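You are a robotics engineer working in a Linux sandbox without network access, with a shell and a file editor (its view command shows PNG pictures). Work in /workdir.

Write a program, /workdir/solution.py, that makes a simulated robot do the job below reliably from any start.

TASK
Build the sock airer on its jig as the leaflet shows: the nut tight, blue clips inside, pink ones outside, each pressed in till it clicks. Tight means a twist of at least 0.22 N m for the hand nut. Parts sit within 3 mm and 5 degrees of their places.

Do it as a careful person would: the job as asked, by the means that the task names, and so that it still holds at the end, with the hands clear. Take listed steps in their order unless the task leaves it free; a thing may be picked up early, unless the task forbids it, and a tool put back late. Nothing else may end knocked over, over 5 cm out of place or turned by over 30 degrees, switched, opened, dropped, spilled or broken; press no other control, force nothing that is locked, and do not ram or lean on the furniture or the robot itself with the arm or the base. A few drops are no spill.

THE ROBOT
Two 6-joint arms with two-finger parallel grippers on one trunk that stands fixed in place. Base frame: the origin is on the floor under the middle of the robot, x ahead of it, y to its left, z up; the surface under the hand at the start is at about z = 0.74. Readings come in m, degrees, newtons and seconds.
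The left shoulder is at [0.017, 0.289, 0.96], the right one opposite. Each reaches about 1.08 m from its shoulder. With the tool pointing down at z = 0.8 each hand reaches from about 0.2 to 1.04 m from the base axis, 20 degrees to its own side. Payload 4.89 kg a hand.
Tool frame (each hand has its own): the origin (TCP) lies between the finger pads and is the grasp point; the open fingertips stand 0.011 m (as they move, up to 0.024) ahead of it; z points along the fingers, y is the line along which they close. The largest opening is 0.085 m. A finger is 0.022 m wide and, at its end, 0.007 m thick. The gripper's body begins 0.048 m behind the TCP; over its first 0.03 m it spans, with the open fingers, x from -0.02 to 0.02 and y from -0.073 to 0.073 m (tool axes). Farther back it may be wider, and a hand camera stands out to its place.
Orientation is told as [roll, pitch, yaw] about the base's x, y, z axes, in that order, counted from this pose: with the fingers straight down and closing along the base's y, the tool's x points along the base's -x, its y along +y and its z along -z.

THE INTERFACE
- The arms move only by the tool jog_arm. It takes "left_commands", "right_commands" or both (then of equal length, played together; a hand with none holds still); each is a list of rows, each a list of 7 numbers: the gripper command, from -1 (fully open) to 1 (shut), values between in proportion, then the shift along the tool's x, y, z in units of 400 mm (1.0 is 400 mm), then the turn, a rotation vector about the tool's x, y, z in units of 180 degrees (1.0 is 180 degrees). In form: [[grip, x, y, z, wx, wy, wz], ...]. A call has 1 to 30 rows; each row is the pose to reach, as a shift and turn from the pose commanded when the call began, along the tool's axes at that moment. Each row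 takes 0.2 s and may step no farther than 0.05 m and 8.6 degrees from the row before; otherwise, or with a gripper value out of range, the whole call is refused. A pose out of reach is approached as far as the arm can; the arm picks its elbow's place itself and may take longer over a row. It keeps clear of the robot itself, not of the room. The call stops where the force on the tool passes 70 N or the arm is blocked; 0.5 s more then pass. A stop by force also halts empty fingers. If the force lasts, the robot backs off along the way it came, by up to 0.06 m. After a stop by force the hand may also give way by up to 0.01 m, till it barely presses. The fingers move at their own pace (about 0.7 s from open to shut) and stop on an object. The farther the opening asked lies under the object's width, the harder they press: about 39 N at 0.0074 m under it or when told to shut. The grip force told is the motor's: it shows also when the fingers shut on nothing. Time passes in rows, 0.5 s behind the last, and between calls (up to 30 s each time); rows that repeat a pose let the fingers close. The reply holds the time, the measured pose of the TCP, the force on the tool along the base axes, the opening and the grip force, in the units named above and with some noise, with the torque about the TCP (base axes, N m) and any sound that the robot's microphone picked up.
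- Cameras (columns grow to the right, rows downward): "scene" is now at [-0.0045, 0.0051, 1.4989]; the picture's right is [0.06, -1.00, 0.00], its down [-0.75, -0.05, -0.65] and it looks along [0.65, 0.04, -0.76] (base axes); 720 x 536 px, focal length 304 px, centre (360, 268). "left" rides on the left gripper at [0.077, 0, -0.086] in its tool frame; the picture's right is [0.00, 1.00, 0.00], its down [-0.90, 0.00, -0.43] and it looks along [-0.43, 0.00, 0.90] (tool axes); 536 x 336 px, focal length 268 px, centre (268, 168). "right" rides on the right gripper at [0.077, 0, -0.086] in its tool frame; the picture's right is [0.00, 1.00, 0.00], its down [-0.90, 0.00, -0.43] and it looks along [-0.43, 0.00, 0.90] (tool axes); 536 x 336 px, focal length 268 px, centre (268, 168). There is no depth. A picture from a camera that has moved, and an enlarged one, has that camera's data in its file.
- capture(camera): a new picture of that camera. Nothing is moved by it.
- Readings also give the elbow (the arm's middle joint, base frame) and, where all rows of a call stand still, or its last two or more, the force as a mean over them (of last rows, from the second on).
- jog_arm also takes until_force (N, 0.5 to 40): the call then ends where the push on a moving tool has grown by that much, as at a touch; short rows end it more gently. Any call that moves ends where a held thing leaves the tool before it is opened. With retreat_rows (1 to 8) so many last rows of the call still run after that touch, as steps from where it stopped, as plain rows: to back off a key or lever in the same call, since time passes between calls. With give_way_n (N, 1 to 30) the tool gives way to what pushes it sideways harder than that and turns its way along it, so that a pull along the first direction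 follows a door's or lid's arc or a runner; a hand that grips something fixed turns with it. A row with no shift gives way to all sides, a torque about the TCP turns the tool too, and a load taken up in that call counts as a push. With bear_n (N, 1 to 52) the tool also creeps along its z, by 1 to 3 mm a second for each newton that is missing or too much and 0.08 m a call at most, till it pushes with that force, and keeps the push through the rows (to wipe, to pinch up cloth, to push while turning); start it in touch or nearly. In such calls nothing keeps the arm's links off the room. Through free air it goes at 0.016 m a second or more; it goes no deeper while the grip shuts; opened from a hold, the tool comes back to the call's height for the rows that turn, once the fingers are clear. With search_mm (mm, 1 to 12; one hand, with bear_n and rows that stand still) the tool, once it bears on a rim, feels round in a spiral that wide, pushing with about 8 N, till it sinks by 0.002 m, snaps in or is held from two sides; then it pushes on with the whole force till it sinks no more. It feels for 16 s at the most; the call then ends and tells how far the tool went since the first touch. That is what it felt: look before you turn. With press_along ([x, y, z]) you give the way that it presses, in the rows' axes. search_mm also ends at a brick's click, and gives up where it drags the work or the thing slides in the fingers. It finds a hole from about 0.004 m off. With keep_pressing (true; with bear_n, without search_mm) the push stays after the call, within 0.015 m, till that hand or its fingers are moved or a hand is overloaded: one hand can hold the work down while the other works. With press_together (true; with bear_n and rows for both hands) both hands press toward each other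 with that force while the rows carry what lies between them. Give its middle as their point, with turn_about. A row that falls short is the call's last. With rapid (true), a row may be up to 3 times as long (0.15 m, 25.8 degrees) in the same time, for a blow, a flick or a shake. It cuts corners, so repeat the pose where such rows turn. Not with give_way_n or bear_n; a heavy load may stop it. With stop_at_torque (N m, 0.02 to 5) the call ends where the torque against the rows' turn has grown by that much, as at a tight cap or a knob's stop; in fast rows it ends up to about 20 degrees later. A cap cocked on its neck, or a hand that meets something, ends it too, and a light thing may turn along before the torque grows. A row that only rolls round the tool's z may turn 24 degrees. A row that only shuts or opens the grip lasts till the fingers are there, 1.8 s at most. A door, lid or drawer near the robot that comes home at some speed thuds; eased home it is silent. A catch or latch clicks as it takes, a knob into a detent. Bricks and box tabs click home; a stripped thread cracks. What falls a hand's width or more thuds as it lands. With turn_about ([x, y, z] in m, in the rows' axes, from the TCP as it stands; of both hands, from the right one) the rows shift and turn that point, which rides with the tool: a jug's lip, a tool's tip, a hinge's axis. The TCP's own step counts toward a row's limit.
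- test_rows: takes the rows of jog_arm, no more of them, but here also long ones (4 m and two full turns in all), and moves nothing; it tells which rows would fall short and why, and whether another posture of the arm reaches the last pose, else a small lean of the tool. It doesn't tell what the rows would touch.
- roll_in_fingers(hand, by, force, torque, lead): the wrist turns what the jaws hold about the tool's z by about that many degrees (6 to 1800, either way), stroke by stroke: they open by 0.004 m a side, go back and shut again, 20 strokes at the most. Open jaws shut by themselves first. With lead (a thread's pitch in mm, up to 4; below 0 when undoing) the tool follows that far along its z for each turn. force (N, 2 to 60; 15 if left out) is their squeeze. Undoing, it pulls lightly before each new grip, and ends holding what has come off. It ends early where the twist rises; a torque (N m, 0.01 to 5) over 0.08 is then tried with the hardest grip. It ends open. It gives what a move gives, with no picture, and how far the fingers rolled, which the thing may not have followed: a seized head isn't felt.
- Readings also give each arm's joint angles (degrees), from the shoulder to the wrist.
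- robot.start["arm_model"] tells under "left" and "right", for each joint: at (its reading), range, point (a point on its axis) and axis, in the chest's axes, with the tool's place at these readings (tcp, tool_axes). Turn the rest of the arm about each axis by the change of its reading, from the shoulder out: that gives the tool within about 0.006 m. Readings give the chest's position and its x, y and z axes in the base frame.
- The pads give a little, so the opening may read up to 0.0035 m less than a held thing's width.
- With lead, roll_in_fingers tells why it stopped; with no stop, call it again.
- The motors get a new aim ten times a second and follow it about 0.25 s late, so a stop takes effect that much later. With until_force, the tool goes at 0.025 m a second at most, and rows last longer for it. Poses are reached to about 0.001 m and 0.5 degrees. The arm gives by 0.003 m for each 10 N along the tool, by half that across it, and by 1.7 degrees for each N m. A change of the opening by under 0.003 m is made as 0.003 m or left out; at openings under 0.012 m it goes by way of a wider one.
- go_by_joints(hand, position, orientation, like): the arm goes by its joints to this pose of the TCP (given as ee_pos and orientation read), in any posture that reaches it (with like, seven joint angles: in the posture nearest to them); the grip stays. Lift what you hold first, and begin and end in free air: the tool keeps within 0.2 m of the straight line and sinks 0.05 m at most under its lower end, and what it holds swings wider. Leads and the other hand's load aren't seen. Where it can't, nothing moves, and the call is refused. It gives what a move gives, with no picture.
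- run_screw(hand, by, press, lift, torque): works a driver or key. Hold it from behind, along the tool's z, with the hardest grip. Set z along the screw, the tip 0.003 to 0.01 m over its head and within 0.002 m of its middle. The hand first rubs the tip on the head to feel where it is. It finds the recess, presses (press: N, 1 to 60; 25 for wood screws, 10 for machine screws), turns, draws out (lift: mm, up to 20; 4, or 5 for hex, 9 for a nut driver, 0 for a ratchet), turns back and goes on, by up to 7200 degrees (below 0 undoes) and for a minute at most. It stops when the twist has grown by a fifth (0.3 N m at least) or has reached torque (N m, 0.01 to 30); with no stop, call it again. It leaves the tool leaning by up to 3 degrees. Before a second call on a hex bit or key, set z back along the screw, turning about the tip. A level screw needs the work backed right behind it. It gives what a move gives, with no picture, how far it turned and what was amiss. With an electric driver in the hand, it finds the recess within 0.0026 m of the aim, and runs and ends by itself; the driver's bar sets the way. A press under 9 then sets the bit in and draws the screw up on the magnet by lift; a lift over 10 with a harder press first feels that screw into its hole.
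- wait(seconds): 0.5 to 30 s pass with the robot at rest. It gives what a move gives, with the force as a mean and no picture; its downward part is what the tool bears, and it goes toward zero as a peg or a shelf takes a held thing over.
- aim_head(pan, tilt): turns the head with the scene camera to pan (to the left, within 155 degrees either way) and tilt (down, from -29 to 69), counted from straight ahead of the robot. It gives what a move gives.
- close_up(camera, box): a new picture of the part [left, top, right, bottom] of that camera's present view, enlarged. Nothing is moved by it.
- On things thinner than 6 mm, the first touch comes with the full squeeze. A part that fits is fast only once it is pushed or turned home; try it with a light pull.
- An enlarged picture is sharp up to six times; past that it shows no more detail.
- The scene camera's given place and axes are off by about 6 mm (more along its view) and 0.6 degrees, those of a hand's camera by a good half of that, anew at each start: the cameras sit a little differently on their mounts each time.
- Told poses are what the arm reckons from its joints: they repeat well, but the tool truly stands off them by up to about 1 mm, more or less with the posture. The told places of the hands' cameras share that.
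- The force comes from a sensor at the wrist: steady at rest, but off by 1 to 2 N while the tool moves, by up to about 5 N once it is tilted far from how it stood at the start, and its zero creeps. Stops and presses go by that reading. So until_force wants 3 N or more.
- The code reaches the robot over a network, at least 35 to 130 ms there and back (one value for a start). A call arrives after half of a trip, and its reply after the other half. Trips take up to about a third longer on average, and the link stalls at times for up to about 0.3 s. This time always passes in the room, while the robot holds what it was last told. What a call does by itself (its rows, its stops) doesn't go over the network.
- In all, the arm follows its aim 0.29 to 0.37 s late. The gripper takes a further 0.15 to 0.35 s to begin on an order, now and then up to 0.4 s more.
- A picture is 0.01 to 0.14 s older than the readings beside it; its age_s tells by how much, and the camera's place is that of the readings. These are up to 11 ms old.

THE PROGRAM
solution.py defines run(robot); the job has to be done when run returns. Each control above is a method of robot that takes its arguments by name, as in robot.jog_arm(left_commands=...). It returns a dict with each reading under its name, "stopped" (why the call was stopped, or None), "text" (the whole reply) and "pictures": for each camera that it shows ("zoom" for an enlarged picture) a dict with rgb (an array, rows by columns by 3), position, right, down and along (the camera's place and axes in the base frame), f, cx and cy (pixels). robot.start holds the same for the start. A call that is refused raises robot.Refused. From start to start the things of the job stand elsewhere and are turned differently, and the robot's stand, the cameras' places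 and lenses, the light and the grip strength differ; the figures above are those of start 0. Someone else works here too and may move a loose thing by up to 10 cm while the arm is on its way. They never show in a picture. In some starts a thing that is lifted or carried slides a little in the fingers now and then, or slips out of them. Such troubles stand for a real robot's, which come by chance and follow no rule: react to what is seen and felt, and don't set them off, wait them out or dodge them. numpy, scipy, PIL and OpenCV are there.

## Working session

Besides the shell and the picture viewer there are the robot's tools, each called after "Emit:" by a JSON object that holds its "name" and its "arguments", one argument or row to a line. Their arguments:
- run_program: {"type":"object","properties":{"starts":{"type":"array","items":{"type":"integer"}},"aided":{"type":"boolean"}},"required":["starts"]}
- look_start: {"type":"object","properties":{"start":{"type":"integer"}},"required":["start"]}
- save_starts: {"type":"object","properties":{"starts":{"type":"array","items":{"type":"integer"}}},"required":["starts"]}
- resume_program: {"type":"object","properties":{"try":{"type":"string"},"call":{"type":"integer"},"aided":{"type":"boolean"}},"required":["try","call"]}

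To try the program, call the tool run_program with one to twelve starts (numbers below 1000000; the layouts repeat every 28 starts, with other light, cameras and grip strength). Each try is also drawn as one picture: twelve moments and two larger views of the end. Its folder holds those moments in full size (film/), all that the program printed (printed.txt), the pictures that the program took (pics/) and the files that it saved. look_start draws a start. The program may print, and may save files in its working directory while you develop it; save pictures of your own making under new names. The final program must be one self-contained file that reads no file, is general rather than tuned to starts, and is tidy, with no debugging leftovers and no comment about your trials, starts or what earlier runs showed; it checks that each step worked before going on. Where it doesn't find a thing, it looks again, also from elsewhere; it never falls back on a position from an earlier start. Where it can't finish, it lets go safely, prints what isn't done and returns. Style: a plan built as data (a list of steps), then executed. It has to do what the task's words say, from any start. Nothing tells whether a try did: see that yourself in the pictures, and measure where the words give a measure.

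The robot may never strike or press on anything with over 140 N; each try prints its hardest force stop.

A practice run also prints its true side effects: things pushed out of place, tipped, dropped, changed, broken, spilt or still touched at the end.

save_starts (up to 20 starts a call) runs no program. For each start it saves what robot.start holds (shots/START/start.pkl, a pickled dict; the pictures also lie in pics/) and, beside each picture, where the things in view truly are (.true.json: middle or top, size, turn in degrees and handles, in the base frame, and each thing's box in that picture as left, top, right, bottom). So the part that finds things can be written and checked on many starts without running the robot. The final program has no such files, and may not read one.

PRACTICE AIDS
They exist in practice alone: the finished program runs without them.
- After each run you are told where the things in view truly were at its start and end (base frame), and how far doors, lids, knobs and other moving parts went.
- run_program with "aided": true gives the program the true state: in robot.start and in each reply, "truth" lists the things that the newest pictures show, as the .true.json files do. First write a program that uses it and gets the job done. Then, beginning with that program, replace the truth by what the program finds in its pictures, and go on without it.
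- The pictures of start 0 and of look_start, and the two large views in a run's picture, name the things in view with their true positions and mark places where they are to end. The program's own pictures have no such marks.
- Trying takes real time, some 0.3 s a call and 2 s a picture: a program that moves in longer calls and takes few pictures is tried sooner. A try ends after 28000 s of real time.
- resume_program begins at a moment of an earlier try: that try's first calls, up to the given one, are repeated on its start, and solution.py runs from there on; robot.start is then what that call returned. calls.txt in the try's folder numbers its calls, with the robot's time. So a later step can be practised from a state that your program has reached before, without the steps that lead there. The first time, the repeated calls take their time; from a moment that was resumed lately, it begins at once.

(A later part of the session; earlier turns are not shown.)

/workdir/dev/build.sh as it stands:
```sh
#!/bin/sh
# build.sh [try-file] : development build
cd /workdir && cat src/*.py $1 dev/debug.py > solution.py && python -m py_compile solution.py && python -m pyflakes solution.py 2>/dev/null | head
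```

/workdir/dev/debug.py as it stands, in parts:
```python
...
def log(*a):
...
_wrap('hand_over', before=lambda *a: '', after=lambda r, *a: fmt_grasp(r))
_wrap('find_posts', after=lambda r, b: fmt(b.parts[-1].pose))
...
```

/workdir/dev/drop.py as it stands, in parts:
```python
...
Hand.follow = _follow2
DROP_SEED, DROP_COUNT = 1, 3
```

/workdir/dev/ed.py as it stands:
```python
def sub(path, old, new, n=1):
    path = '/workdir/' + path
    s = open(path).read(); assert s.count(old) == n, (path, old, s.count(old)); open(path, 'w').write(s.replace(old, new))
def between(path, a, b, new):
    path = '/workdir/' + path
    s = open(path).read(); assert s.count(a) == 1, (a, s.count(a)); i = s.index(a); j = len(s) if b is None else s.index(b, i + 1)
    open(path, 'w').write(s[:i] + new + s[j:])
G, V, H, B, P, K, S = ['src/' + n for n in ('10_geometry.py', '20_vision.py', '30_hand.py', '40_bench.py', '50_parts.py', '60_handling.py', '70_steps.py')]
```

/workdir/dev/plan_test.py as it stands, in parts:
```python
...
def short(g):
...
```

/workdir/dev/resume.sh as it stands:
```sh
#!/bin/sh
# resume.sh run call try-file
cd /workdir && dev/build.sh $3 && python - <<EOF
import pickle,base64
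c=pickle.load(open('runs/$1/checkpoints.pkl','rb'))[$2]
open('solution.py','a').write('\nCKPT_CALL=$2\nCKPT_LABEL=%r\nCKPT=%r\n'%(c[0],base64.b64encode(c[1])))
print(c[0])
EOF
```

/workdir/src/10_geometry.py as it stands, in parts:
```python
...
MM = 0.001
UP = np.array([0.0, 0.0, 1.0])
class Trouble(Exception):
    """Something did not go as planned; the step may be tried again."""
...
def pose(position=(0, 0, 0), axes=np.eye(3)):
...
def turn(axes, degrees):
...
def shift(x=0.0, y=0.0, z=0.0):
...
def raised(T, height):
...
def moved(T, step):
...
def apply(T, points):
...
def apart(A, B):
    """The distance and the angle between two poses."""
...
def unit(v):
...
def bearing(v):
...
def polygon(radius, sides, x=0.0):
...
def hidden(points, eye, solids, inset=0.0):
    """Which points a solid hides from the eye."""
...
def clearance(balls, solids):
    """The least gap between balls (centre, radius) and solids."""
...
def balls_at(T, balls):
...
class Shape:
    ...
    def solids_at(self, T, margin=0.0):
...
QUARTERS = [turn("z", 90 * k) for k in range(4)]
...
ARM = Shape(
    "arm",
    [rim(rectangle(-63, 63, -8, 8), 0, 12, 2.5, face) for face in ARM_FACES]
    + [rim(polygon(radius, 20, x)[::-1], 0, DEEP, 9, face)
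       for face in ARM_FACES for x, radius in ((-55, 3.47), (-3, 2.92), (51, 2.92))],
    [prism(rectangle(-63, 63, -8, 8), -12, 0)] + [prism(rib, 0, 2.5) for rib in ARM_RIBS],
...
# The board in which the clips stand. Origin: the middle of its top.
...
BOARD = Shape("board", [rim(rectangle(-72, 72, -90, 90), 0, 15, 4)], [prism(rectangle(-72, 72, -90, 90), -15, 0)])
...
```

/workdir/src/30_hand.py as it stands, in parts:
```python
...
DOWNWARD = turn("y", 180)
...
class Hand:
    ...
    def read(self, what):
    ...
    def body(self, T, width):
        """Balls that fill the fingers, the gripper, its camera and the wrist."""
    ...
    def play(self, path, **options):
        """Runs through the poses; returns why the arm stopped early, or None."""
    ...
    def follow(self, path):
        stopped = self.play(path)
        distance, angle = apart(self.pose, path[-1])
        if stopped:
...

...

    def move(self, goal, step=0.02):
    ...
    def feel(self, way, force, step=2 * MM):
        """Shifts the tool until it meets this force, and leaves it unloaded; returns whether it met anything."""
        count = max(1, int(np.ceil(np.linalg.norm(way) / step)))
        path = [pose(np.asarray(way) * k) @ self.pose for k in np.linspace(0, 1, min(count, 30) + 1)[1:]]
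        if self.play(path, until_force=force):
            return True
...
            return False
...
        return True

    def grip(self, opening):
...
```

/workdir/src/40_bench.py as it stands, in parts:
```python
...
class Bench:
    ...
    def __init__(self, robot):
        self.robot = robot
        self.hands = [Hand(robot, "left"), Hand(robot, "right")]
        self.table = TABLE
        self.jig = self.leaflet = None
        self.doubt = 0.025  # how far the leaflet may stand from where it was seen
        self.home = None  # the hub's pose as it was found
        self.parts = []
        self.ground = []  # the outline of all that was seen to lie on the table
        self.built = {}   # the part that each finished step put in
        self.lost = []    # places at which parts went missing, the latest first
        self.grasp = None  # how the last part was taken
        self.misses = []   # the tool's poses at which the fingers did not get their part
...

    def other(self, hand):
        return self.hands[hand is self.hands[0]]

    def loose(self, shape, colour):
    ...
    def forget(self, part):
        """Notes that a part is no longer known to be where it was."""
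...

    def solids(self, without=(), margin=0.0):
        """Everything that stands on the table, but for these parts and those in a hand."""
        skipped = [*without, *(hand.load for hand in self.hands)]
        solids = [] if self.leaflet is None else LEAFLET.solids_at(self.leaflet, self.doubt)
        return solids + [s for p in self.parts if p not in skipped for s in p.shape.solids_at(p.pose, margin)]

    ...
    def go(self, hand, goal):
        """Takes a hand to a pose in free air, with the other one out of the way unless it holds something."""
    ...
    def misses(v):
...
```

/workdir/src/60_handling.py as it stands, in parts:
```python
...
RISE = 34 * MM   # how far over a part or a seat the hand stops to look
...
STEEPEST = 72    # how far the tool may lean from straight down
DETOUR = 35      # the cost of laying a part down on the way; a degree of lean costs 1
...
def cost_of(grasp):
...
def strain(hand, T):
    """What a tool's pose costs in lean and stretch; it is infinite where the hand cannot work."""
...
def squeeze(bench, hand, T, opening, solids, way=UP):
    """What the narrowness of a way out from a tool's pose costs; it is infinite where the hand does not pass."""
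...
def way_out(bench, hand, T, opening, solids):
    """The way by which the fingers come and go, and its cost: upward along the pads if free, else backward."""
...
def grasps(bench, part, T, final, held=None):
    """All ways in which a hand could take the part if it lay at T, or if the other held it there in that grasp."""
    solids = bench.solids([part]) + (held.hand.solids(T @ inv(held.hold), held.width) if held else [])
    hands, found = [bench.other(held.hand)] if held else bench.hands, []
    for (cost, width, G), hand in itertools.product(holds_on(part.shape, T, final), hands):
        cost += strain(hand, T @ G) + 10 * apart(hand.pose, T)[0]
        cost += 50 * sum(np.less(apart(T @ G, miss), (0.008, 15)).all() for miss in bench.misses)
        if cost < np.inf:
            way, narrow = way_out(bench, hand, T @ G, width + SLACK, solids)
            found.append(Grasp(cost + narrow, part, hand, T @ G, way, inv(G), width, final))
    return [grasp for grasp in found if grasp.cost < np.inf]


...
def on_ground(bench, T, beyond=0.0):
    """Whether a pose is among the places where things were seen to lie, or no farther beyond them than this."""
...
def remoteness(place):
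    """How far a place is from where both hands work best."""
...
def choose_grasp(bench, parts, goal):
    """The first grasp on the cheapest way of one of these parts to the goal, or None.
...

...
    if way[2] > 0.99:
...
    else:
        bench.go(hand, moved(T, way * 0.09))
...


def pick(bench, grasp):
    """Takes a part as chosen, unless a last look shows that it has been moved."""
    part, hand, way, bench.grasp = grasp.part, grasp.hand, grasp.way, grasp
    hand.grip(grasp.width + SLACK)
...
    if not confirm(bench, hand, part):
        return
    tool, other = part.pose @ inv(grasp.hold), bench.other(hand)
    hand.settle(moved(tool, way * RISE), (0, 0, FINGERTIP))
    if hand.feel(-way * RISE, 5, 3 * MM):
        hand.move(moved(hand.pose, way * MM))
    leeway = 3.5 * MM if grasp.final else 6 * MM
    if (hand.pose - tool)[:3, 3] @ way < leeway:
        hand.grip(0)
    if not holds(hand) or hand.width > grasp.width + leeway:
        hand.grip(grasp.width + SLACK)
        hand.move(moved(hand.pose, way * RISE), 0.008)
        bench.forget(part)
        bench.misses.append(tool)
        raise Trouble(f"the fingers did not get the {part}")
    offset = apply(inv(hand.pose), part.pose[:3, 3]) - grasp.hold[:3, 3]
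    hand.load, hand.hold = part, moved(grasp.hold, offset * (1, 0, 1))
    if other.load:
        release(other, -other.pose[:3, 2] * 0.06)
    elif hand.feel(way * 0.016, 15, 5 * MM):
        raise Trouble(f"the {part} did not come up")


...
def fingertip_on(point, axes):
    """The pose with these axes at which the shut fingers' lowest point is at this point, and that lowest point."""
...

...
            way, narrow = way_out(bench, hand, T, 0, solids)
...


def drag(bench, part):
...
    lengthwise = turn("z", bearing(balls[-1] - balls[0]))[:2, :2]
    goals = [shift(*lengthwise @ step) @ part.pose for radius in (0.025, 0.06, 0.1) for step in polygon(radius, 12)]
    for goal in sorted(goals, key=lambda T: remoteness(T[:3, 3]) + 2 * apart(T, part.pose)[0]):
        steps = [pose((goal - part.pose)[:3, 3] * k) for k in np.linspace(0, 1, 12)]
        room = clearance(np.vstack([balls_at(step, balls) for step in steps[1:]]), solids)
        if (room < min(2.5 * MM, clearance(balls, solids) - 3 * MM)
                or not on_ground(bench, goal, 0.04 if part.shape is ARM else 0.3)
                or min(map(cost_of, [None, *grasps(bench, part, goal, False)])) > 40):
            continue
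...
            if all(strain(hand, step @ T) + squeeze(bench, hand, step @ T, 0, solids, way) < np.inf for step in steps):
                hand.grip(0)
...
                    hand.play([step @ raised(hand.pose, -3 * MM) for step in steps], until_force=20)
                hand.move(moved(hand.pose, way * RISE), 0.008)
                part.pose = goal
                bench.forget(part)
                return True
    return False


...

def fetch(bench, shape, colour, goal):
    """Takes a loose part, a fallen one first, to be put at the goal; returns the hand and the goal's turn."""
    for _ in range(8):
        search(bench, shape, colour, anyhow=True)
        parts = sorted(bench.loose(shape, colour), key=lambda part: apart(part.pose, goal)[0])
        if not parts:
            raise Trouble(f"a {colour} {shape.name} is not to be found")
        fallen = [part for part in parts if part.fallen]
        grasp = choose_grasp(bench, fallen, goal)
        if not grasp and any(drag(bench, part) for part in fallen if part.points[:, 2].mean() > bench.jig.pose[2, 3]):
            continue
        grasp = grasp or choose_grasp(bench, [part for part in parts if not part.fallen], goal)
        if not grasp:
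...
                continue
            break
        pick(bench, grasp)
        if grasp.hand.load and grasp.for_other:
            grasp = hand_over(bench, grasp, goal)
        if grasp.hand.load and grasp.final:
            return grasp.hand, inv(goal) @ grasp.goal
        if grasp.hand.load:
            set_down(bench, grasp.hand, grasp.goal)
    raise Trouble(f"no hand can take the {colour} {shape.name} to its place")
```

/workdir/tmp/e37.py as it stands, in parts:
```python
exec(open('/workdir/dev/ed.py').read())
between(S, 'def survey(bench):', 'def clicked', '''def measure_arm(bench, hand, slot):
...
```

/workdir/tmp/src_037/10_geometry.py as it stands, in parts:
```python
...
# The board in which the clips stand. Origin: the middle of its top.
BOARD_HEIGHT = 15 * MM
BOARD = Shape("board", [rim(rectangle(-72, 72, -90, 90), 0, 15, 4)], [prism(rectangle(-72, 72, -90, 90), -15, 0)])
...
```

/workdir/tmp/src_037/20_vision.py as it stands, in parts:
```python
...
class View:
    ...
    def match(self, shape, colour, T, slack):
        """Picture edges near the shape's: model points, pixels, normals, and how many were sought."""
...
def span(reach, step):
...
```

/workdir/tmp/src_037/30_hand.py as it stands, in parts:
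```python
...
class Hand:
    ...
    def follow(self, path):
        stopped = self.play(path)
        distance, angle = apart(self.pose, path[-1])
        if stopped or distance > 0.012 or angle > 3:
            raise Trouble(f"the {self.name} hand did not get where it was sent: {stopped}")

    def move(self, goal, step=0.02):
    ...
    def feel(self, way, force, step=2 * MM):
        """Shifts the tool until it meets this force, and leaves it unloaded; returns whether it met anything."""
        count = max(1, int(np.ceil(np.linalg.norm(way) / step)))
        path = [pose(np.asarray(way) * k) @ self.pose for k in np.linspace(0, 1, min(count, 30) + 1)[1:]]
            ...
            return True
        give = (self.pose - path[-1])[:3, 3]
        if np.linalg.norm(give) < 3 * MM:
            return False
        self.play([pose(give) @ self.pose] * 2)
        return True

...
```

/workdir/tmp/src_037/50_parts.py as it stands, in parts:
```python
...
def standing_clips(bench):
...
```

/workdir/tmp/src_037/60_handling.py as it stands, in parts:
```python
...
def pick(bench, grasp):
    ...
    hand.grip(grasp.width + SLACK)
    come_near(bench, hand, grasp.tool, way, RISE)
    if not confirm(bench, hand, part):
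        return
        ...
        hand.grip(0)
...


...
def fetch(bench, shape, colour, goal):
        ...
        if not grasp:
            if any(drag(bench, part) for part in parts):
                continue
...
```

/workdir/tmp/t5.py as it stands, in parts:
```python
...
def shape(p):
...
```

View /workdir/runs/037_start76/film.png

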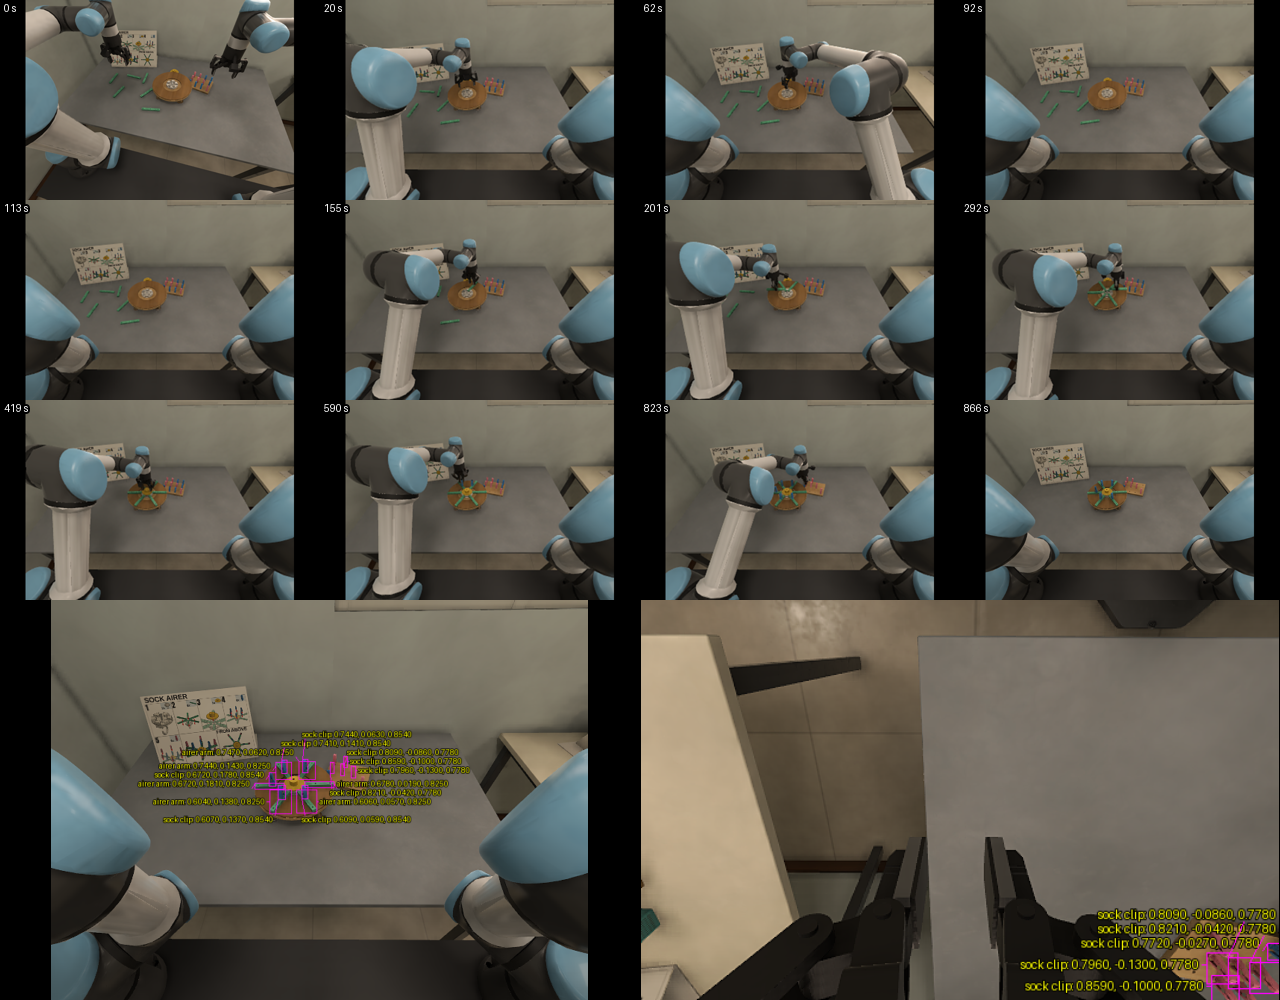

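```bash
cd /workdir
cat > tmp/e38.py <<'EOF'
exec(open('/workdir/dev/ed.py').read())
sub(H,'''        if stopped or distance > 0.012 or angle > 3:
            raise Trouble(f"the {self.name} hand did not get where it was sent: {stopped}")
''','''        if stopped:
            raise Trouble(stopped)
        if np.linalg.norm(self.read("ft_force")) > 25:
            self.ease(path[-1])
            raise Trouble(f"the {self.name} hand has met something")
        if distance > 0.012 or angle > 3:
            raise Trouble(f"the {self.name} hand did not get where it was sent")

    def ease(self, aim):
        """Takes back the way by which something keeps the tool from its aim, so that it presses no longer."""
        self.play([moved(self.pose, (self.pose - aim)[:3, 3])] * 2)
''')
sub(H,'''        give = (self.pose - path[-1])[:3, 3]
        if np.linalg.norm(give) < 3 * MM:
            return False
        self.play([pose(give) @ self.pose] * 2)
''','''        if apart(self.pose, path[-1])[0] < 3 * MM:
            return False
        self.ease(path[-1])
''')
sub(B,'''        self.misses = []   # the tool's poses at which the fingers did not get their part
''','''        self.misses = []   # the tool's poses at which the fingers did not get their part
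        self.board_shoved = False
''')
between(K,'def drag(bench, part):','def fetch','''def touches_at(bench, point, solids):
    """The ways to bring shut fingertips to a point: their cost, the hand, the tool's pose and its way out."""
    for hand, heading, lean in itertools.product(bench.hands, range(0, 360, 30), span(STEEPEST, 9)):
        T, _ = fingertip_on(point, turn("ZY", (heading, lean)) @ DOWNWARD)
        if strain(hand, T) < np.inf:
            way, narrow = way_out(bench, hand, T, 0, solids)
            if narrow < np.inf:
                yield strain(hand, T) + narrow, hand, T, way


def drag(bench, part):
    """Drags a lying part to a freer place under the shut fingertips; returns whether there was a way to."""
    solids, balls = bench.solids([part]), balls_at(part.pose, part.shape.balls)
    tops = np.array([ball[:3] + UP * ball[3] for ball in balls if ball[3] > 5 * MM])
    tops = tops[~hidden(tops + UP * 4 * MM, tops[0] + UP, part.shape.solids_at(part.pose))]
    touches = [(cost + 300 * np.linalg.norm(top - balls[:, :3].mean(0)), *how)
               for top in tops for cost, *how in touches_at(bench, top, solids)]
    lengthwise = turn("z", bearing(balls[-1] - balls[0]))[:2, :2]
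    goals = [shift(*lengthwise @ step) @ part.pose for radius in (0.025, 0.06, 0.1) for step in polygon(radius, 12)]
    for goal in sorted(goals, key=lambda T: remoteness(T[:3, 3]) + 2 * apart(T, part.pose)[0]):
        steps = [pose((goal - part.pose)[:3, 3] * k) for k in np.linspace(0, 1, 12)]
        room = clearance(np.vstack([balls_at(step, balls) for step in steps[1:]]), solids)
        if (room < min(2.5 * MM, clearance(balls, solids) - 3 * MM)
                or not on_ground(bench, goal, 0.04 if part.shape is ARM else 0.3)
                or min(map(cost_of, [None, *grasps(bench, part, goal, False)])) > 40):
            continue
        for _, hand, T, way in sorted(touches, key=lambda touch: touch[0])[:40]:
            if all(strain(hand, step @ T) + squeeze(bench, hand, step @ T, 0, solids, way) < np.inf for step in steps):
                hand.grip(0)
                come_near(bench, hand, T, way)
                if hand.feel(-way * RISE, 4, 1 * MM) or hand.feel(-UP * 0.011, 4, 1 * MM):
                    hand.play([step @ raised(hand.pose, -3 * MM) for step in steps], until_force=20)
                hand.move(moved(hand.pose, way * RISE), 0.008)
                part.pose = goal
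                bench.forget(part)
                return True
    return False


def shove_board(bench, clip):
    """Pushes the board a little from the jig, once only, to make room round a clip; returns whether it did."""
    away = unit((clip.pose - bench.jig.pose)[:3, 3])
    for board in [] if bench.board_shoved else bench.loose(BOARD, "wood"):
        pushes = []
        for side, half in zip(board.pose @ np.array(QUARTERS), BOARD_HALVES * 2):
            point, push = apply(side, (-half - 0.02, 0, -0.009)), side[:3, 0]
            for cost, hand, T, way in touches_at(bench, point, bench.solids()) if push @ away > 0 else ():
                cost += squeeze(bench, hand, moved(T, push * 0.014), 0, bench.solids([board]), way)
                pushes.append((cost + strain(hand, moved(T, push * SHOVE)) - 100 * push @ away, hand, T, way, push))
        cost, hand, T, way, push = min(pushes, key=lambda each: each[0], default=[np.inf] * 5)
        if cost < np.inf:
            hand.grip(0)
            come_near(bench, hand, T, way)
            if not hand.feel(-way * RISE, 5, 3 * MM):
                bench.board_shoved = True
                hand.feel(push * SHOVE, 15)
                hand.move(T, 0.008)
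            hand.move(moved(T, way * RISE), 0.008)
            bench.forget(clip)
            return True
    return False


def make_room(bench, part):
    """Moves a part that no hand can take where it is; returns whether there was a way to."""
    return shove_board(bench, part) if part in standing_clips(bench) else drag(bench, part)


''')
sub(K,'''            if any(drag(bench, part) for part in parts):''','''            if any(make_room(bench, part) for part in parts):''')
between(K,'def come_near','def pick','''def come_near(bench, hand, T, way):
    """Brings the tool near to a pose, down this way out."""
    if way[2] > 0.99:
        bench.go(hand, moved(T, way * RISE))
    else:
        bench.go(hand, moved(T, way * 0.09))
        hand.move(moved(T, way * RISE), 0.01)


''')
sub(K,'come_near(bench, hand, grasp.tool, way, RISE)','come_near(bench, hand, grasp.tool, way)')
sub(K,'''STEEPEST = 72 ''','''SHOVE = 38 * MM  # how far the fingers go to push the board aside
STEEPEST = 72 ''')
sub(G,'BOARD_HEIGHT = 15 * MM','BOARD_HEIGHT, BOARD_HALVES = 15 * MM, (72 * MM, 90 * MM)')
EOF
python tmp/e38.py; awk 'length>120{print FILENAME":"FNR": "length}' src/*.py
sed -i "s/^_wrap('hand_over'/_wrap('shove_board', before=lambda b, p: fmt(p.pose), after=lambda r, b, p: r)\n_wrap('hand_over'/" dev/debug.py
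python - <<'EOF'
import re,glob,numpy as np
rows=[]
for f in glob.glob('/workdir/runs/0[23][379]_*/log.txt'):
    for l in open(f):
        m=re.match(r'    t[\d.]+ [lr] \d+  \[.*? F \[(.*?)\]',l)
        if m:
            F=np.linalg.norm(eval(m.group(1)))
            if F>12 and '76' not in f: rows.append((F,f[14:26],l[:110].strip()))
print(len(rows))
for r in sorted(rows)[::-1][:8]: print(r)
EOF
cat dev/try_on.py; dev/resume.sh 037_start76 267 dev/try_on.py
```

```text
0


def run(robot):
    bench = restore(robot); bench.misses = getattr(bench, 'misses', [])
    first = [s[0] for s in PLAN].index(CKPT_LABEL)
    for step in PLAN[first:first + STEPS]:
        for _ in range(4):
            if attempt(bench, *step): break
            attempt(bench, "free the hands", recover)
        else: return
STEPS = 1
fit blue clip 6
```

```bash
cd /workdir && sed -i "s/bench.misses = getattr(bench, 'misses', \[\])/bench.board_shoved = getattr(bench, 'board_shoved', False)/; s/STEPS = 1/STEPS = 2/" dev/try_on.py && dev/resume.sh 037_start76 267 dev/try_on.py
```

```text
fit blue clip 6
```

Emit:
{"name": "resume_program", "arguments": {
  "try": "037_start76",
  "call": 267,
  "aided": true
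}}

```text
start 76: the program ran to its end; ended at 895 s after 87 calls; force stops 0; side effects: none; picture: runs/038_start76/film.png
truly, at the start (base frame, m): airer arm middle [0.472, 0.208, 0.747], turned -81.0 degrees; airer arm middle [0.618, 0.28, 0.747], turned -33.0 degrees; airer arm middle [0.772, 0.344, 0.747], turned 1.0 degrees; airer arm middle [0.766, 0.445, 0.747], turned 84.0 degrees; airer arm middle [0.708, 0.608, 0.747], turned -4.0 degrees; airer arm middle [0.574, 0.497, 0.747], turned -14.0 degrees; sock clip middle [0.833, -0.189, 0.778], turned -16.0 degrees; sock clip middle [0.783, -0.174, 0.778], turned -16.0 degrees; sock clip middle [0.746, -0.116, 0.778], turned -16.0 degrees; sock clip middle [0.846, -0.144, 0.778], turned -16.0 degrees; sock clip middle [0.771, -0.027, 0.778], turned -16.0 degrees; sock clip middle [0.758, -0.072, 0.778], turned -16.0 degrees; sock clip middle [0.821, -0.042, 0.778], turned -16.0 degrees; sock clip middle [0.796, -0.13, 0.778], turned -16.0 degrees; sock clip middle [0.858, -0.1, 0.778], turned -16.0 degrees; sock clip middle [0.808, -0.086, 0.778], turned -16.0 degrees
truly, at the end (base frame, m): airer arm middle [0.672, 0.181, 0.825], turned 93.0 degrees; airer arm middle [0.747, 0.062, 0.825], turned -27.0 degrees; airer arm middle [0.744, 0.143, 0.825], turned 33.0 degrees; airer arm middle [0.604, 0.138, 0.825], turned 153.0 degrees; airer arm middle [0.678, 0.019, 0.825], turned -88.0 degrees; airer arm middle [0.607, 0.057, 0.825], turned -147.0 degrees; sock clip middle [0.609, 0.058, 0.854], turned 33.0 degrees; sock clip middle [0.607, 0.137, 0.854], turned -28.0 degrees; sock clip middle [0.741, 0.141, 0.854], turned 33.0 degrees; sock clip middle [0.672, 0.178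, 0.854], turned 93.0 degrees; sock clip middle [0.678, 0.022, 0.854], turned -88.0 degrees; sock clip middle [0.744, 0.063, 0.854], turned -27.0 degrees; sock clip middle [0.792, 0.039, 0.854], turned -27.0 degrees; sock clip middle [0.827, -0.137, 0.778], turned -14.0 degrees; sock clip middle [0.888, -0.105, 0.778], turned -14.0 degrees; sock clip middle [0.838, -0.092, 0.778], turned -14.0 degrees
```

```bash
cd /workdir; grep -v "^  fit" runs/038_start76/log.txt | cut -c1-210 | head -32
```

```text
CHECKPOINT 268 fit blue clip 6
CHOOSE_GRASP -> None
CHOOSE_GRASP -> None
SHOVE_BOARD [771.7 -29.3 809.7 | 0.00 -0.00 163.92]
    t711.4 r 2  [0.6085, 0.058, 0.9216] [-0.3, 0.1, 32.3] F [0.0, 0.3, -0.9] w 0.0 30.8 
    t715.0 r 13  [0.7144, -0.0836, 0.8036] [-0.1, -0.2, 90.1] F [0.0, 0.5, 0.0] w 0.0 31.1 
    t718.1 r 12 {'until_force': 5} [0.7142, -0.0835, 0.7699] [-0.1, -0.2, 90.1] F [0.0, 0.9, 0.0] w 0.0 31.1 
    t722.6 r 19 {'until_force': 15} [0.7503, -0.0944, 0.7699] [0.0, -0.2, 90.1] F [-1.9, 1.7, 1.5] w 0.0 31.1 
    t724.3 r 5  [0.715, -0.0842, 0.77] [-0.1, -0.2, 90.1] F [0.7, 0.8, -0.4] w 0.0 31.5 
    t726.0 r 5  [0.7143, -0.0843, 0.8046] [-0.1, 0.3, 90.1] F [0.1, 0.6, -0.6] w 0.0 31.3 
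SHOVE_BOARD -> True
    t728.2 r 6  [0.7987, -0.0958, 0.964] [8.3, -18.2, 84.6] F [0.8, 0.4, 0.3] w 0.0 31.5 
    t730.3 r 2  [0.7988, -0.0959, 0.964] [8.3, -18.3, 84.6] F [0.7, 0.4, 0.3] w 0.0851 0.0 
TAKE_STOCK -> pc6 bc0 yn0 ga0 wb1
TAKE_STOCK -> pc6 bc0 yn0 ga0 wb1
EXAMINE blue [798.93   1.61 747.7 ]
    t736.0 r 19  [0.3607, -0.6011, 1.0776] [-0.1, -0.1, -0.1] F [0.1, 1.1, -0.6] w 0.0851 0.1 
    t744.0 l 32  [0.7789, -0.0032, 0.9137] [-0.1, -0.3, -170.8] F [-0.3, -0.6, -0.3] w 0.0234 0.1 
    t745.9 l 2  [0.7789, -0.0032, 0.9137] [-0.1, -0.3, -170.8] F [0.1, -0.2, -0.5] w 0.0851 0.1 
    t748.0 l 5  [0.7005, -0.018, 0.8804] [-0.9, 30.2, -171.1] F [-0.2, -0.4, 0.3] w 0.0851 0.0 
    t750.1 l 5  [0.7134, -0.0816, 0.8637] [-29.9, 27.8, 179.7] F [-0.9, -0.4, -0.2] w 0.0851 0.0 
    t754.7 l 17  [0.7977, 0.0486, 0.9068] [16.6, -11.3, -166.3] F [0.2, 0.1, -1.2] w 0.0851 0.0 
    t756.4 l 3  [0.8088, 0.0743, 0.898] [25.4, -16.5, -168.0] F [0.0, 0.0, -1.3] w 0.0851 0.1 
CARVE -> 129
MAKE_OUT clip 129 [797.9 -36.0 794.0 | -66.65 80.40 -155.74] -> [798.7 -35.1 809.5 | 0.03 -0.23 165.88] seen 0.85
   TRUTH sock clip [0.799, -0.035, 0.778] -14.0 tilt 0 [0.747, 0.81]
CHOOSE_GRASP -> None
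CHOOSE_GRASP -> cost 4 left blue clip at [798.7 -35.1 809.7 | 0.00 0.00 165.88] tool [798.7 -35.1 813.2 | 0.00 -0.00 -14.12] hold [-0.0 0.0 3.5 | 0.00 -0.00 180.00] rolls 9 -66 spare 0.046 0.165
    t766.4 l 2  [0.8087, 0.0741, 0.898] [25.4, -16.5, -168.0] F [-0.1, -0.1, -1.2] w 0.0241 0.1 
    t771.8 l 23  [0.7976, -0.0348, 0.8473] [-0.1, 0.2, -14.3] F [0.1, -0.4, -0.4] w 0.0241 0.1 
    settle x2 [0.7988, -0.0357, 0.8477] [0.4, 0.3, -14.3] key err [ 0.38 -0.25  0.5 ] ang 0.56
    t777.0 l 12 {'until_force': 5} [0.7987, -0.0357, 0.8126] [0.4, 0.3, -14.3] F [0.0, -0.5, 0.0] w 0.0241 0.0 
```

```bash
cd /workdir && cat > dev/steps.py <<'EOF'
# steps.py RUN... : steps that took many calls, with what happened in them
import sys,glob,re
for run in sys.argv[1:]:
  for f in sorted(glob.glob(f'/workdir/runs/{run}_start*/log.txt')):
    parts=re.split(r'^CHECKPOINT (\d+) (.*)$',open(f).read(),flags=re.M)
    out=[]
    for k in range(1,len(parts)-3,3):
        n=int(parts[k+3])-int(parts[k]); name,body=parts[k+1],parts[k+2]
        costs=re.findall(r'CHOOSE_GRASP -> cost (\d+)',body)
        if name.startswith(('fit','start')) and (n>38 or 'STAGED' in body or 'TROUBLE' in body or any(int(c)>55 for c in costs)):
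            out.append('%s@%s:%d c%s%s'%(name.replace('fit ','').replace(' clip ',''),parts[k],n,'/'.join(costs),''.join(t*body.count(w) for t,w in (('S','STAGED'),('E','EXAMINE'),('T','TROUBLE'),('D','DRAG -> T'),('B','SHOVE_BOARD -> T'),('l','LINE_UP')))))
    print(f.split('/')[3],'; '.join(out))
EOF
python dev/steps.py 033 037
```

```text
033_start30 start the nut@144:32 c106/1Sl
033_start33 arm 6@142:29 c92/11Sl; start the nut@171:32 c85/1Sl; blue6@306:33 c84/5Sll; pink1@339:11 c22T; pink6@448:40 c51/13Slll
033_start35 start the nut@174:33 c85/9Sl; blue2@248:10 c20T; blue2@258:25 c43SET; blue2@283:128 c107SElll
033_start37 arm 6@148:39 c45EDl; start the nut@187:29 c67/0Sl
033_start39 arm 6@146:48 c96/7SEDl; start the nut@194:27 c79/1Sl
033_start43 arm 4@110:8 c19T; arm 6@159:26 c79/1Sl; start the nut@185:52 c53/1Sll; pink6@444:12 c3T; pink6@456:163 c118/1SEEEEEEEDDDDDDll
033_start44 arm 6@152:31 c77/1Sl
033_start47 arm 6@145:30 c61/2Sl
033_start50 arm 6@139:29 c75/1Sl
033_start55 arm 6@139:28 c94/6Sl
037_start57 arm 6@146:11 c38T; start the nut@188:32 c60/1Sl; pink5@398:28 c41/0Sll; pink6@426:39 c40/1Slll
037_start69 start the nut@172:33 c51/1Sl; blue6@313:67 c111/88SSEDl
037_start76 blue6@267:5 cT; blue6@272:3 cT; blue6@275:3 cT; blue6@278:3 cT; blue6@281:3 cT; blue6@284:3 cT; blue6@287:3 cT
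037_start77 blue6@303:33 c43/3Sll
037_start79 
037_start80 pink6@371:29 c39/1Sll
037_start81 
037_start82 
```

```bash
cd /workdir && sed -n '/^CHECKPOINT 313/,/^CHECKPOINT 380/p' runs/037_start69/log.txt | grep -v "^  fit\|settle" | cut -c1-200 | head -24; echo ======; sed -n '/^CHECKPOINT 456/,/^CHECKPOINT 619/p' runs/033_start43/log.txt | grep "^DRAG\|TRUTH\|CHOOSE_GRASP -> c\|until_force': 20" | cut -c1-170
```

```text
CHECKPOINT 313 fit blue clip 6
CHOOSE_GRASP -> None
CHOOSE_GRASP -> None
DRAG [642.0 -98.2 810.3 | 0.00 -0.00 146.93]
    t788.5 l 2  [0.3589, 0.6002, 1.0778] [-0.1, -0.3, 0.0] F [-0.5, 0.0, 0.2] w 0.0 22.9 
    t792.9 r 18  [0.3598, -0.6003, 1.0792] [0.1, -0.3, 0.2] F [0.0, 0.7, 0.5] w 0.0241 0.0 
    t798.8 l 25  [0.6387, -0.1026, 0.8487] [0.1, -9.0, -120.1] F [-0.4, -0.4, 0.6] w 0.0 23.6 
    t801.9 l 12 {'until_force': 4} [0.6387, -0.103, 0.8367] [0.1, -9.0, -120.1] F [-0.2, 0.1, 0.8] w 0.0 23.6 
    t803.6 l 11 {'until_force': 4} [0.639, -0.103, 0.8352] [0.1, -8.9, -120.0] F [-0.3, -0.1, 1.2] w 0.0 23.3 stopped in row 6 (left hand): touch
    t806.6 l 12 {'until_force': 20} [0.6167, -0.1137, 0.8338] [0.3, -8.9, -120.1] F [-0.3, 0.2, 4.0] w 0.0 22.9 
    t808.3 l 5  [0.6162, -0.1136, 0.8665] [0.2, -9.0, -120.1] F [-0.1, 0.0, -0.5] w 0.0 23.9 
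DRAG -> True [619.3 -108.5 810.3 | 0.00 -0.00 146.93]
    t814.2 l 24  [0.3597, 0.5994, 1.0825] [0.0, 0.1, 0.1] F [-0.3, -0.5, 0.3] w 0.0 23.1 
    t817.9 r 15  [0.5828, -0.1208, 0.973] [-6.6, -7.6, 70.8] F [-0.1, 0.9, 0.9] w 0.0241 0.0 
    t819.8 r 2  [0.5829, -0.121, 0.9731] [-6.6, -7.6, 70.8] F [0.3, 0.7, 0.6] w 0.0851 0.1 
TAKE_STOCK -> pc6 bc0 yn0 ga0 wb1
TAKE_STOCK -> pc6 bc0 yn0 ga0 wb1
EXAMINE blue [646.62 -77.27 748.3 ]
    t822.9 r 7  [0.6222, -0.191, 0.8691] [14.5, -48.3, 58.6] F [0.2, -0.8, 2.0] w 0.0851 0.0 
    t825.1 r 6  [0.6685, -0.1895, 0.8699] [5.5, -49.6, 94.6] F [0.5, -0.3, 2.3] w 0.0851 0.2 
    t826.9 r 4  [0.7189, -0.1665, 0.8692] [23.3, -45.8, 96.4] F [0.9, -0.9, 2.5] w 0.0851 0.1 
    t830.2 r 11  [0.5558, -0.1653, 0.8582] [-47.9, -17.1, 127.7] F [-0.6, -0.1, 1.3] w 0.0851 0.0 
    t832.2 r 5  [0.5212, -0.1228, 0.849] [-48.9, 10.8, 126.3] F [-0.1, 0.4, 0.5] w 0.0851 0.1 
CARVE -> 278
======
   TRUTH sock clip [0.63, -0.155, 0.749] 150.0 tilt 96 [0.735, 0.763]
DRAG [602.9 -140.3 745.3 | -177.88 84.47 -28.30]
    t1118.5 l 12 {'until_force': 20} [0.7475, -0.1682, 0.7814] [0.2, -0.2, 90.0] F [-0.6, -0.1, 0.7] w 0.0 32.3 
DRAG -> True [702.9 -141.0 745.3 | -177.88 84.47 -28.30]
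   TRUTH sock clip [0.627, -0.152, 0.749] 151.0 tilt 96 [0.735, 0.763]
DRAG [599.2 -139.0 745.0 | -150.69 83.33 0.68]
    t1192.6 r 12 {'until_force': 20} [0.5473, -0.1127, 0.783] [0.2, 27.0, -89.6] F [0.7, 0.0, -0.5] w 0.0 33.7 
DRAG -> True [511.6 -90.9 745.0 | -150.69 83.33 0.68]
   TRUTH sock clip [0.627, -0.152, 0.749] 151.0 tilt 96 [0.735, 0.763]
DRAG [599.2 -139.0 745.4 | -174.76 85.28 -23.15]
    t1266.7 r 12 {'until_force': 20} [0.5462, -0.1124, 0.7824] [0.0, 26.9, -90.1] F [0.6, 0.2, -0.4] w 0.0 32.8 
DRAG -> True [511.3 -91.4 745.4 | -174.76 85.28 -23.15]
   TRUTH sock clip [0.627, -0.152, 0.749] 151.0 tilt 96 [0.735, 0.763]
DRAG [599.1 -138.7 745.2 | -162.01 83.97 -10.84]
    t1340.3 r 12 {'until_force': 20} [0.5478, -0.1123, 0.7829] [0.1, 27.0, -90.2] F [0.9, -0.1, -0.8] w 0.0 30.7 
DRAG -> True [511.6 -90.3 745.2 | -162.01 83.97 -10.84]
   TRUTH sock clip [0.627, -0.152, 0.749] 151.0 tilt 96 [0.735, 0.763]
DRAG [599.2 -138.9 745.4 | -174.12 84.81 -22.81]
    t1414.1 r 12 {'until_force': 20} [0.5479, -0.1122, 0.7832] [0.0, 27.0, -90.3] F [1.4, 0.0, -0.6] w 0.0 34.1 
DRAG -> True [511.4 -90.8 745.4 | -174.12 84.81 -22.81]
   TRUTH sock clip [0.627, -0.152, 0.749] 151.0 tilt 96 [0.735, 0.763]
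DRAG [599.1 -139.0 745.3 | -171.72 85.30 -20.11]
    t1489.2 l 12 {'until_force': 20} [0.5596, -0.1153, 0.7828] [-0.3, -18.0, 60.1] F [2.8, -3.0, 6.4] w 0.0 31.3 
DRAG -> True [511.2 -91.4 745.3 | -171.72 85.30 -20.11]
   TRUTH sock clip [0.544, -0.1, 0.749] 137.0 tilt 96 [0.735, 0.763]
CHOOSE_GRASP -> cost 118 right pink clip at [520.7 -80.8 745.2 | -155.23 84.45 -17.27] tool [513.5 -75.2 763.2 | -4.50 58.96 134.20] hold [-10.7 0.0 17.0 | 0.00 36.00 0.0
CHOOSE_GRASP -> cost 1 right pink clip at [635.8 -190.8 808.8 | 0.00 0.00 151.57] tool [635.8 -190.8 812.3 | -0.00 -0.00 -28.43] hold [-0.0 0.0 3.5 | 0.00 -0.00 180.00] r
```

```bash
cd /workdir && cat > tmp/e39.py <<'EOF'
exec(open('/workdir/dev/ed.py').read())
sub(K,'''        cost += strain(hand, T @ G) + 10 * apart(hand.pose, T)[0]
        cost += 50 * sum(np.less(apart(T @ G, miss), (0.008, 15)).all() for miss in bench.misses)
''','''        cost += strain(hand, T @ G) + 10 * apart(hand.pose, T)[0] + 50 * bench.missed(T @ G)
''')
sub(B,'''    def solids(self, without=(), margin=0.0):''','''    def missed(self, T):
        return sum(np.less(apart(T, miss), (0.008, 15)).all() for miss in self.misses)

    def solids(self, without=(), margin=0.0):''')
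between(B,'        self.doubt = 0.025','    def other','''        self.parts = []
        self.doubt = 0.025  # how far the leaflet may stand from where it was seen
        self.home = None    # the hub's pose as it was found
        self.ground = []    # the outline of all that was seen to lie on the table
        self.built = {}     # the part that each finished step put in
        self.lost = []      # places at which parts went missing, the latest first
        self.grasp = None   # how the last part was taken
        self.misses = []    # poses that are better not tried a second time
        self.board_shoved = False

''')
sub(K,'yield strain(hand, T) + narrow, hand, T, way','yield strain(hand, T) + narrow + 50 * bench.missed(T), hand, T, way')
sub(K,'remoteness(T[:3, 3]) + 2 * apart(T, part.pose)[0]):','remoteness(T[:3, 3]) + 2 * apart(T, part.pose)[0] + bench.missed(T) / 5):')
sub(K,'''                part.pose = goal
                bench.forget(part)
''','''                part.pose = goal
                bench.forget(part)
                bench.misses += [T, goal]
''')
between(K,'def shove_board','def fetch','''def shove_board(bench, clip):
    """Pushes the board a little from the jig, once only, if this clip stands close to it; returns whether it did."""
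    away, pushes = (clip.pose - bench.jig.pose)[:3, 3], []
    if bench.board_shoved or np.linalg.norm(away) > 0.18:
        return False
    for board in bench.loose(BOARD, "wood"):
        for side, half in zip(board.pose @ np.array(QUARTERS), BOARD_HALVES * 2):
            point, push = apply(side, (-half - 0.02, 0, -0.009)), side[:3, 0]
            for cost, hand, T, way in touches_at(bench, point, bench.solids()) if push @ away > 0 else ():
                cost += squeeze(bench, hand, moved(T, push * 0.014), 0, bench.solids([board]), way)
                cost += strain(hand, moved(T, push * SHOVE)) - 100 * push @ unit(away)
                pushes += [(cost, hand, T, way, push)] if cost < np.inf else []
    if not pushes:
        return False
    _, hand, T, way, push = min(pushes, key=lambda each: each[0])
    hand.grip(0)
    come_near(bench, hand, T, way)
    if not hand.feel(-way * RISE, 5, 3 * MM):
        bench.board_shoved = True
        hand.feel(push * SHOVE, 15)
        hand.move(T, 0.008)
    hand.move(moved(T, way * RISE), 0.008)
    bench.forget(clip)
    bench.misses.append(T)
    return True


''')
sub(K,'''        grasp = grasp or choose_grasp(bench, [part for part in parts if not part.fallen], goal)
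        if not grasp:
            if any(make_room(bench, part) for part in parts):
                continue
            break
''','''        if not grasp:
            grasp = choose_grasp(bench, [part for part in parts if not part.fallen], goal)
            if cost_of(grasp) > 2 * DETOUR and any(shove_board(bench, clip) for clip in standing):
                continue
        if not grasp:
            if any(drag(bench, part) for part in parts if part not in standing):
                continue
            break
''')
sub(K,'''        fallen = [part for part in parts if part.fallen]
''','''        fallen = [part for part in parts if part.fallen]
        standing = [part for part in parts if part in standing_clips(bench)]
''')
EOF
python tmp/e39.py; awk 'length>120{print FILENAME":"FNR": "length}' src/*.py; sed -i 's/DROP_SEED, DROP_COUNT = 1, 3/DROP_SEED, DROP_COUNT = 2, 2/' dev/drop.py; dev/build.sh dev/drop.py; rm -rf tmp/src_039; cp -r src tmp/src_039
```

```text
(no output)
```

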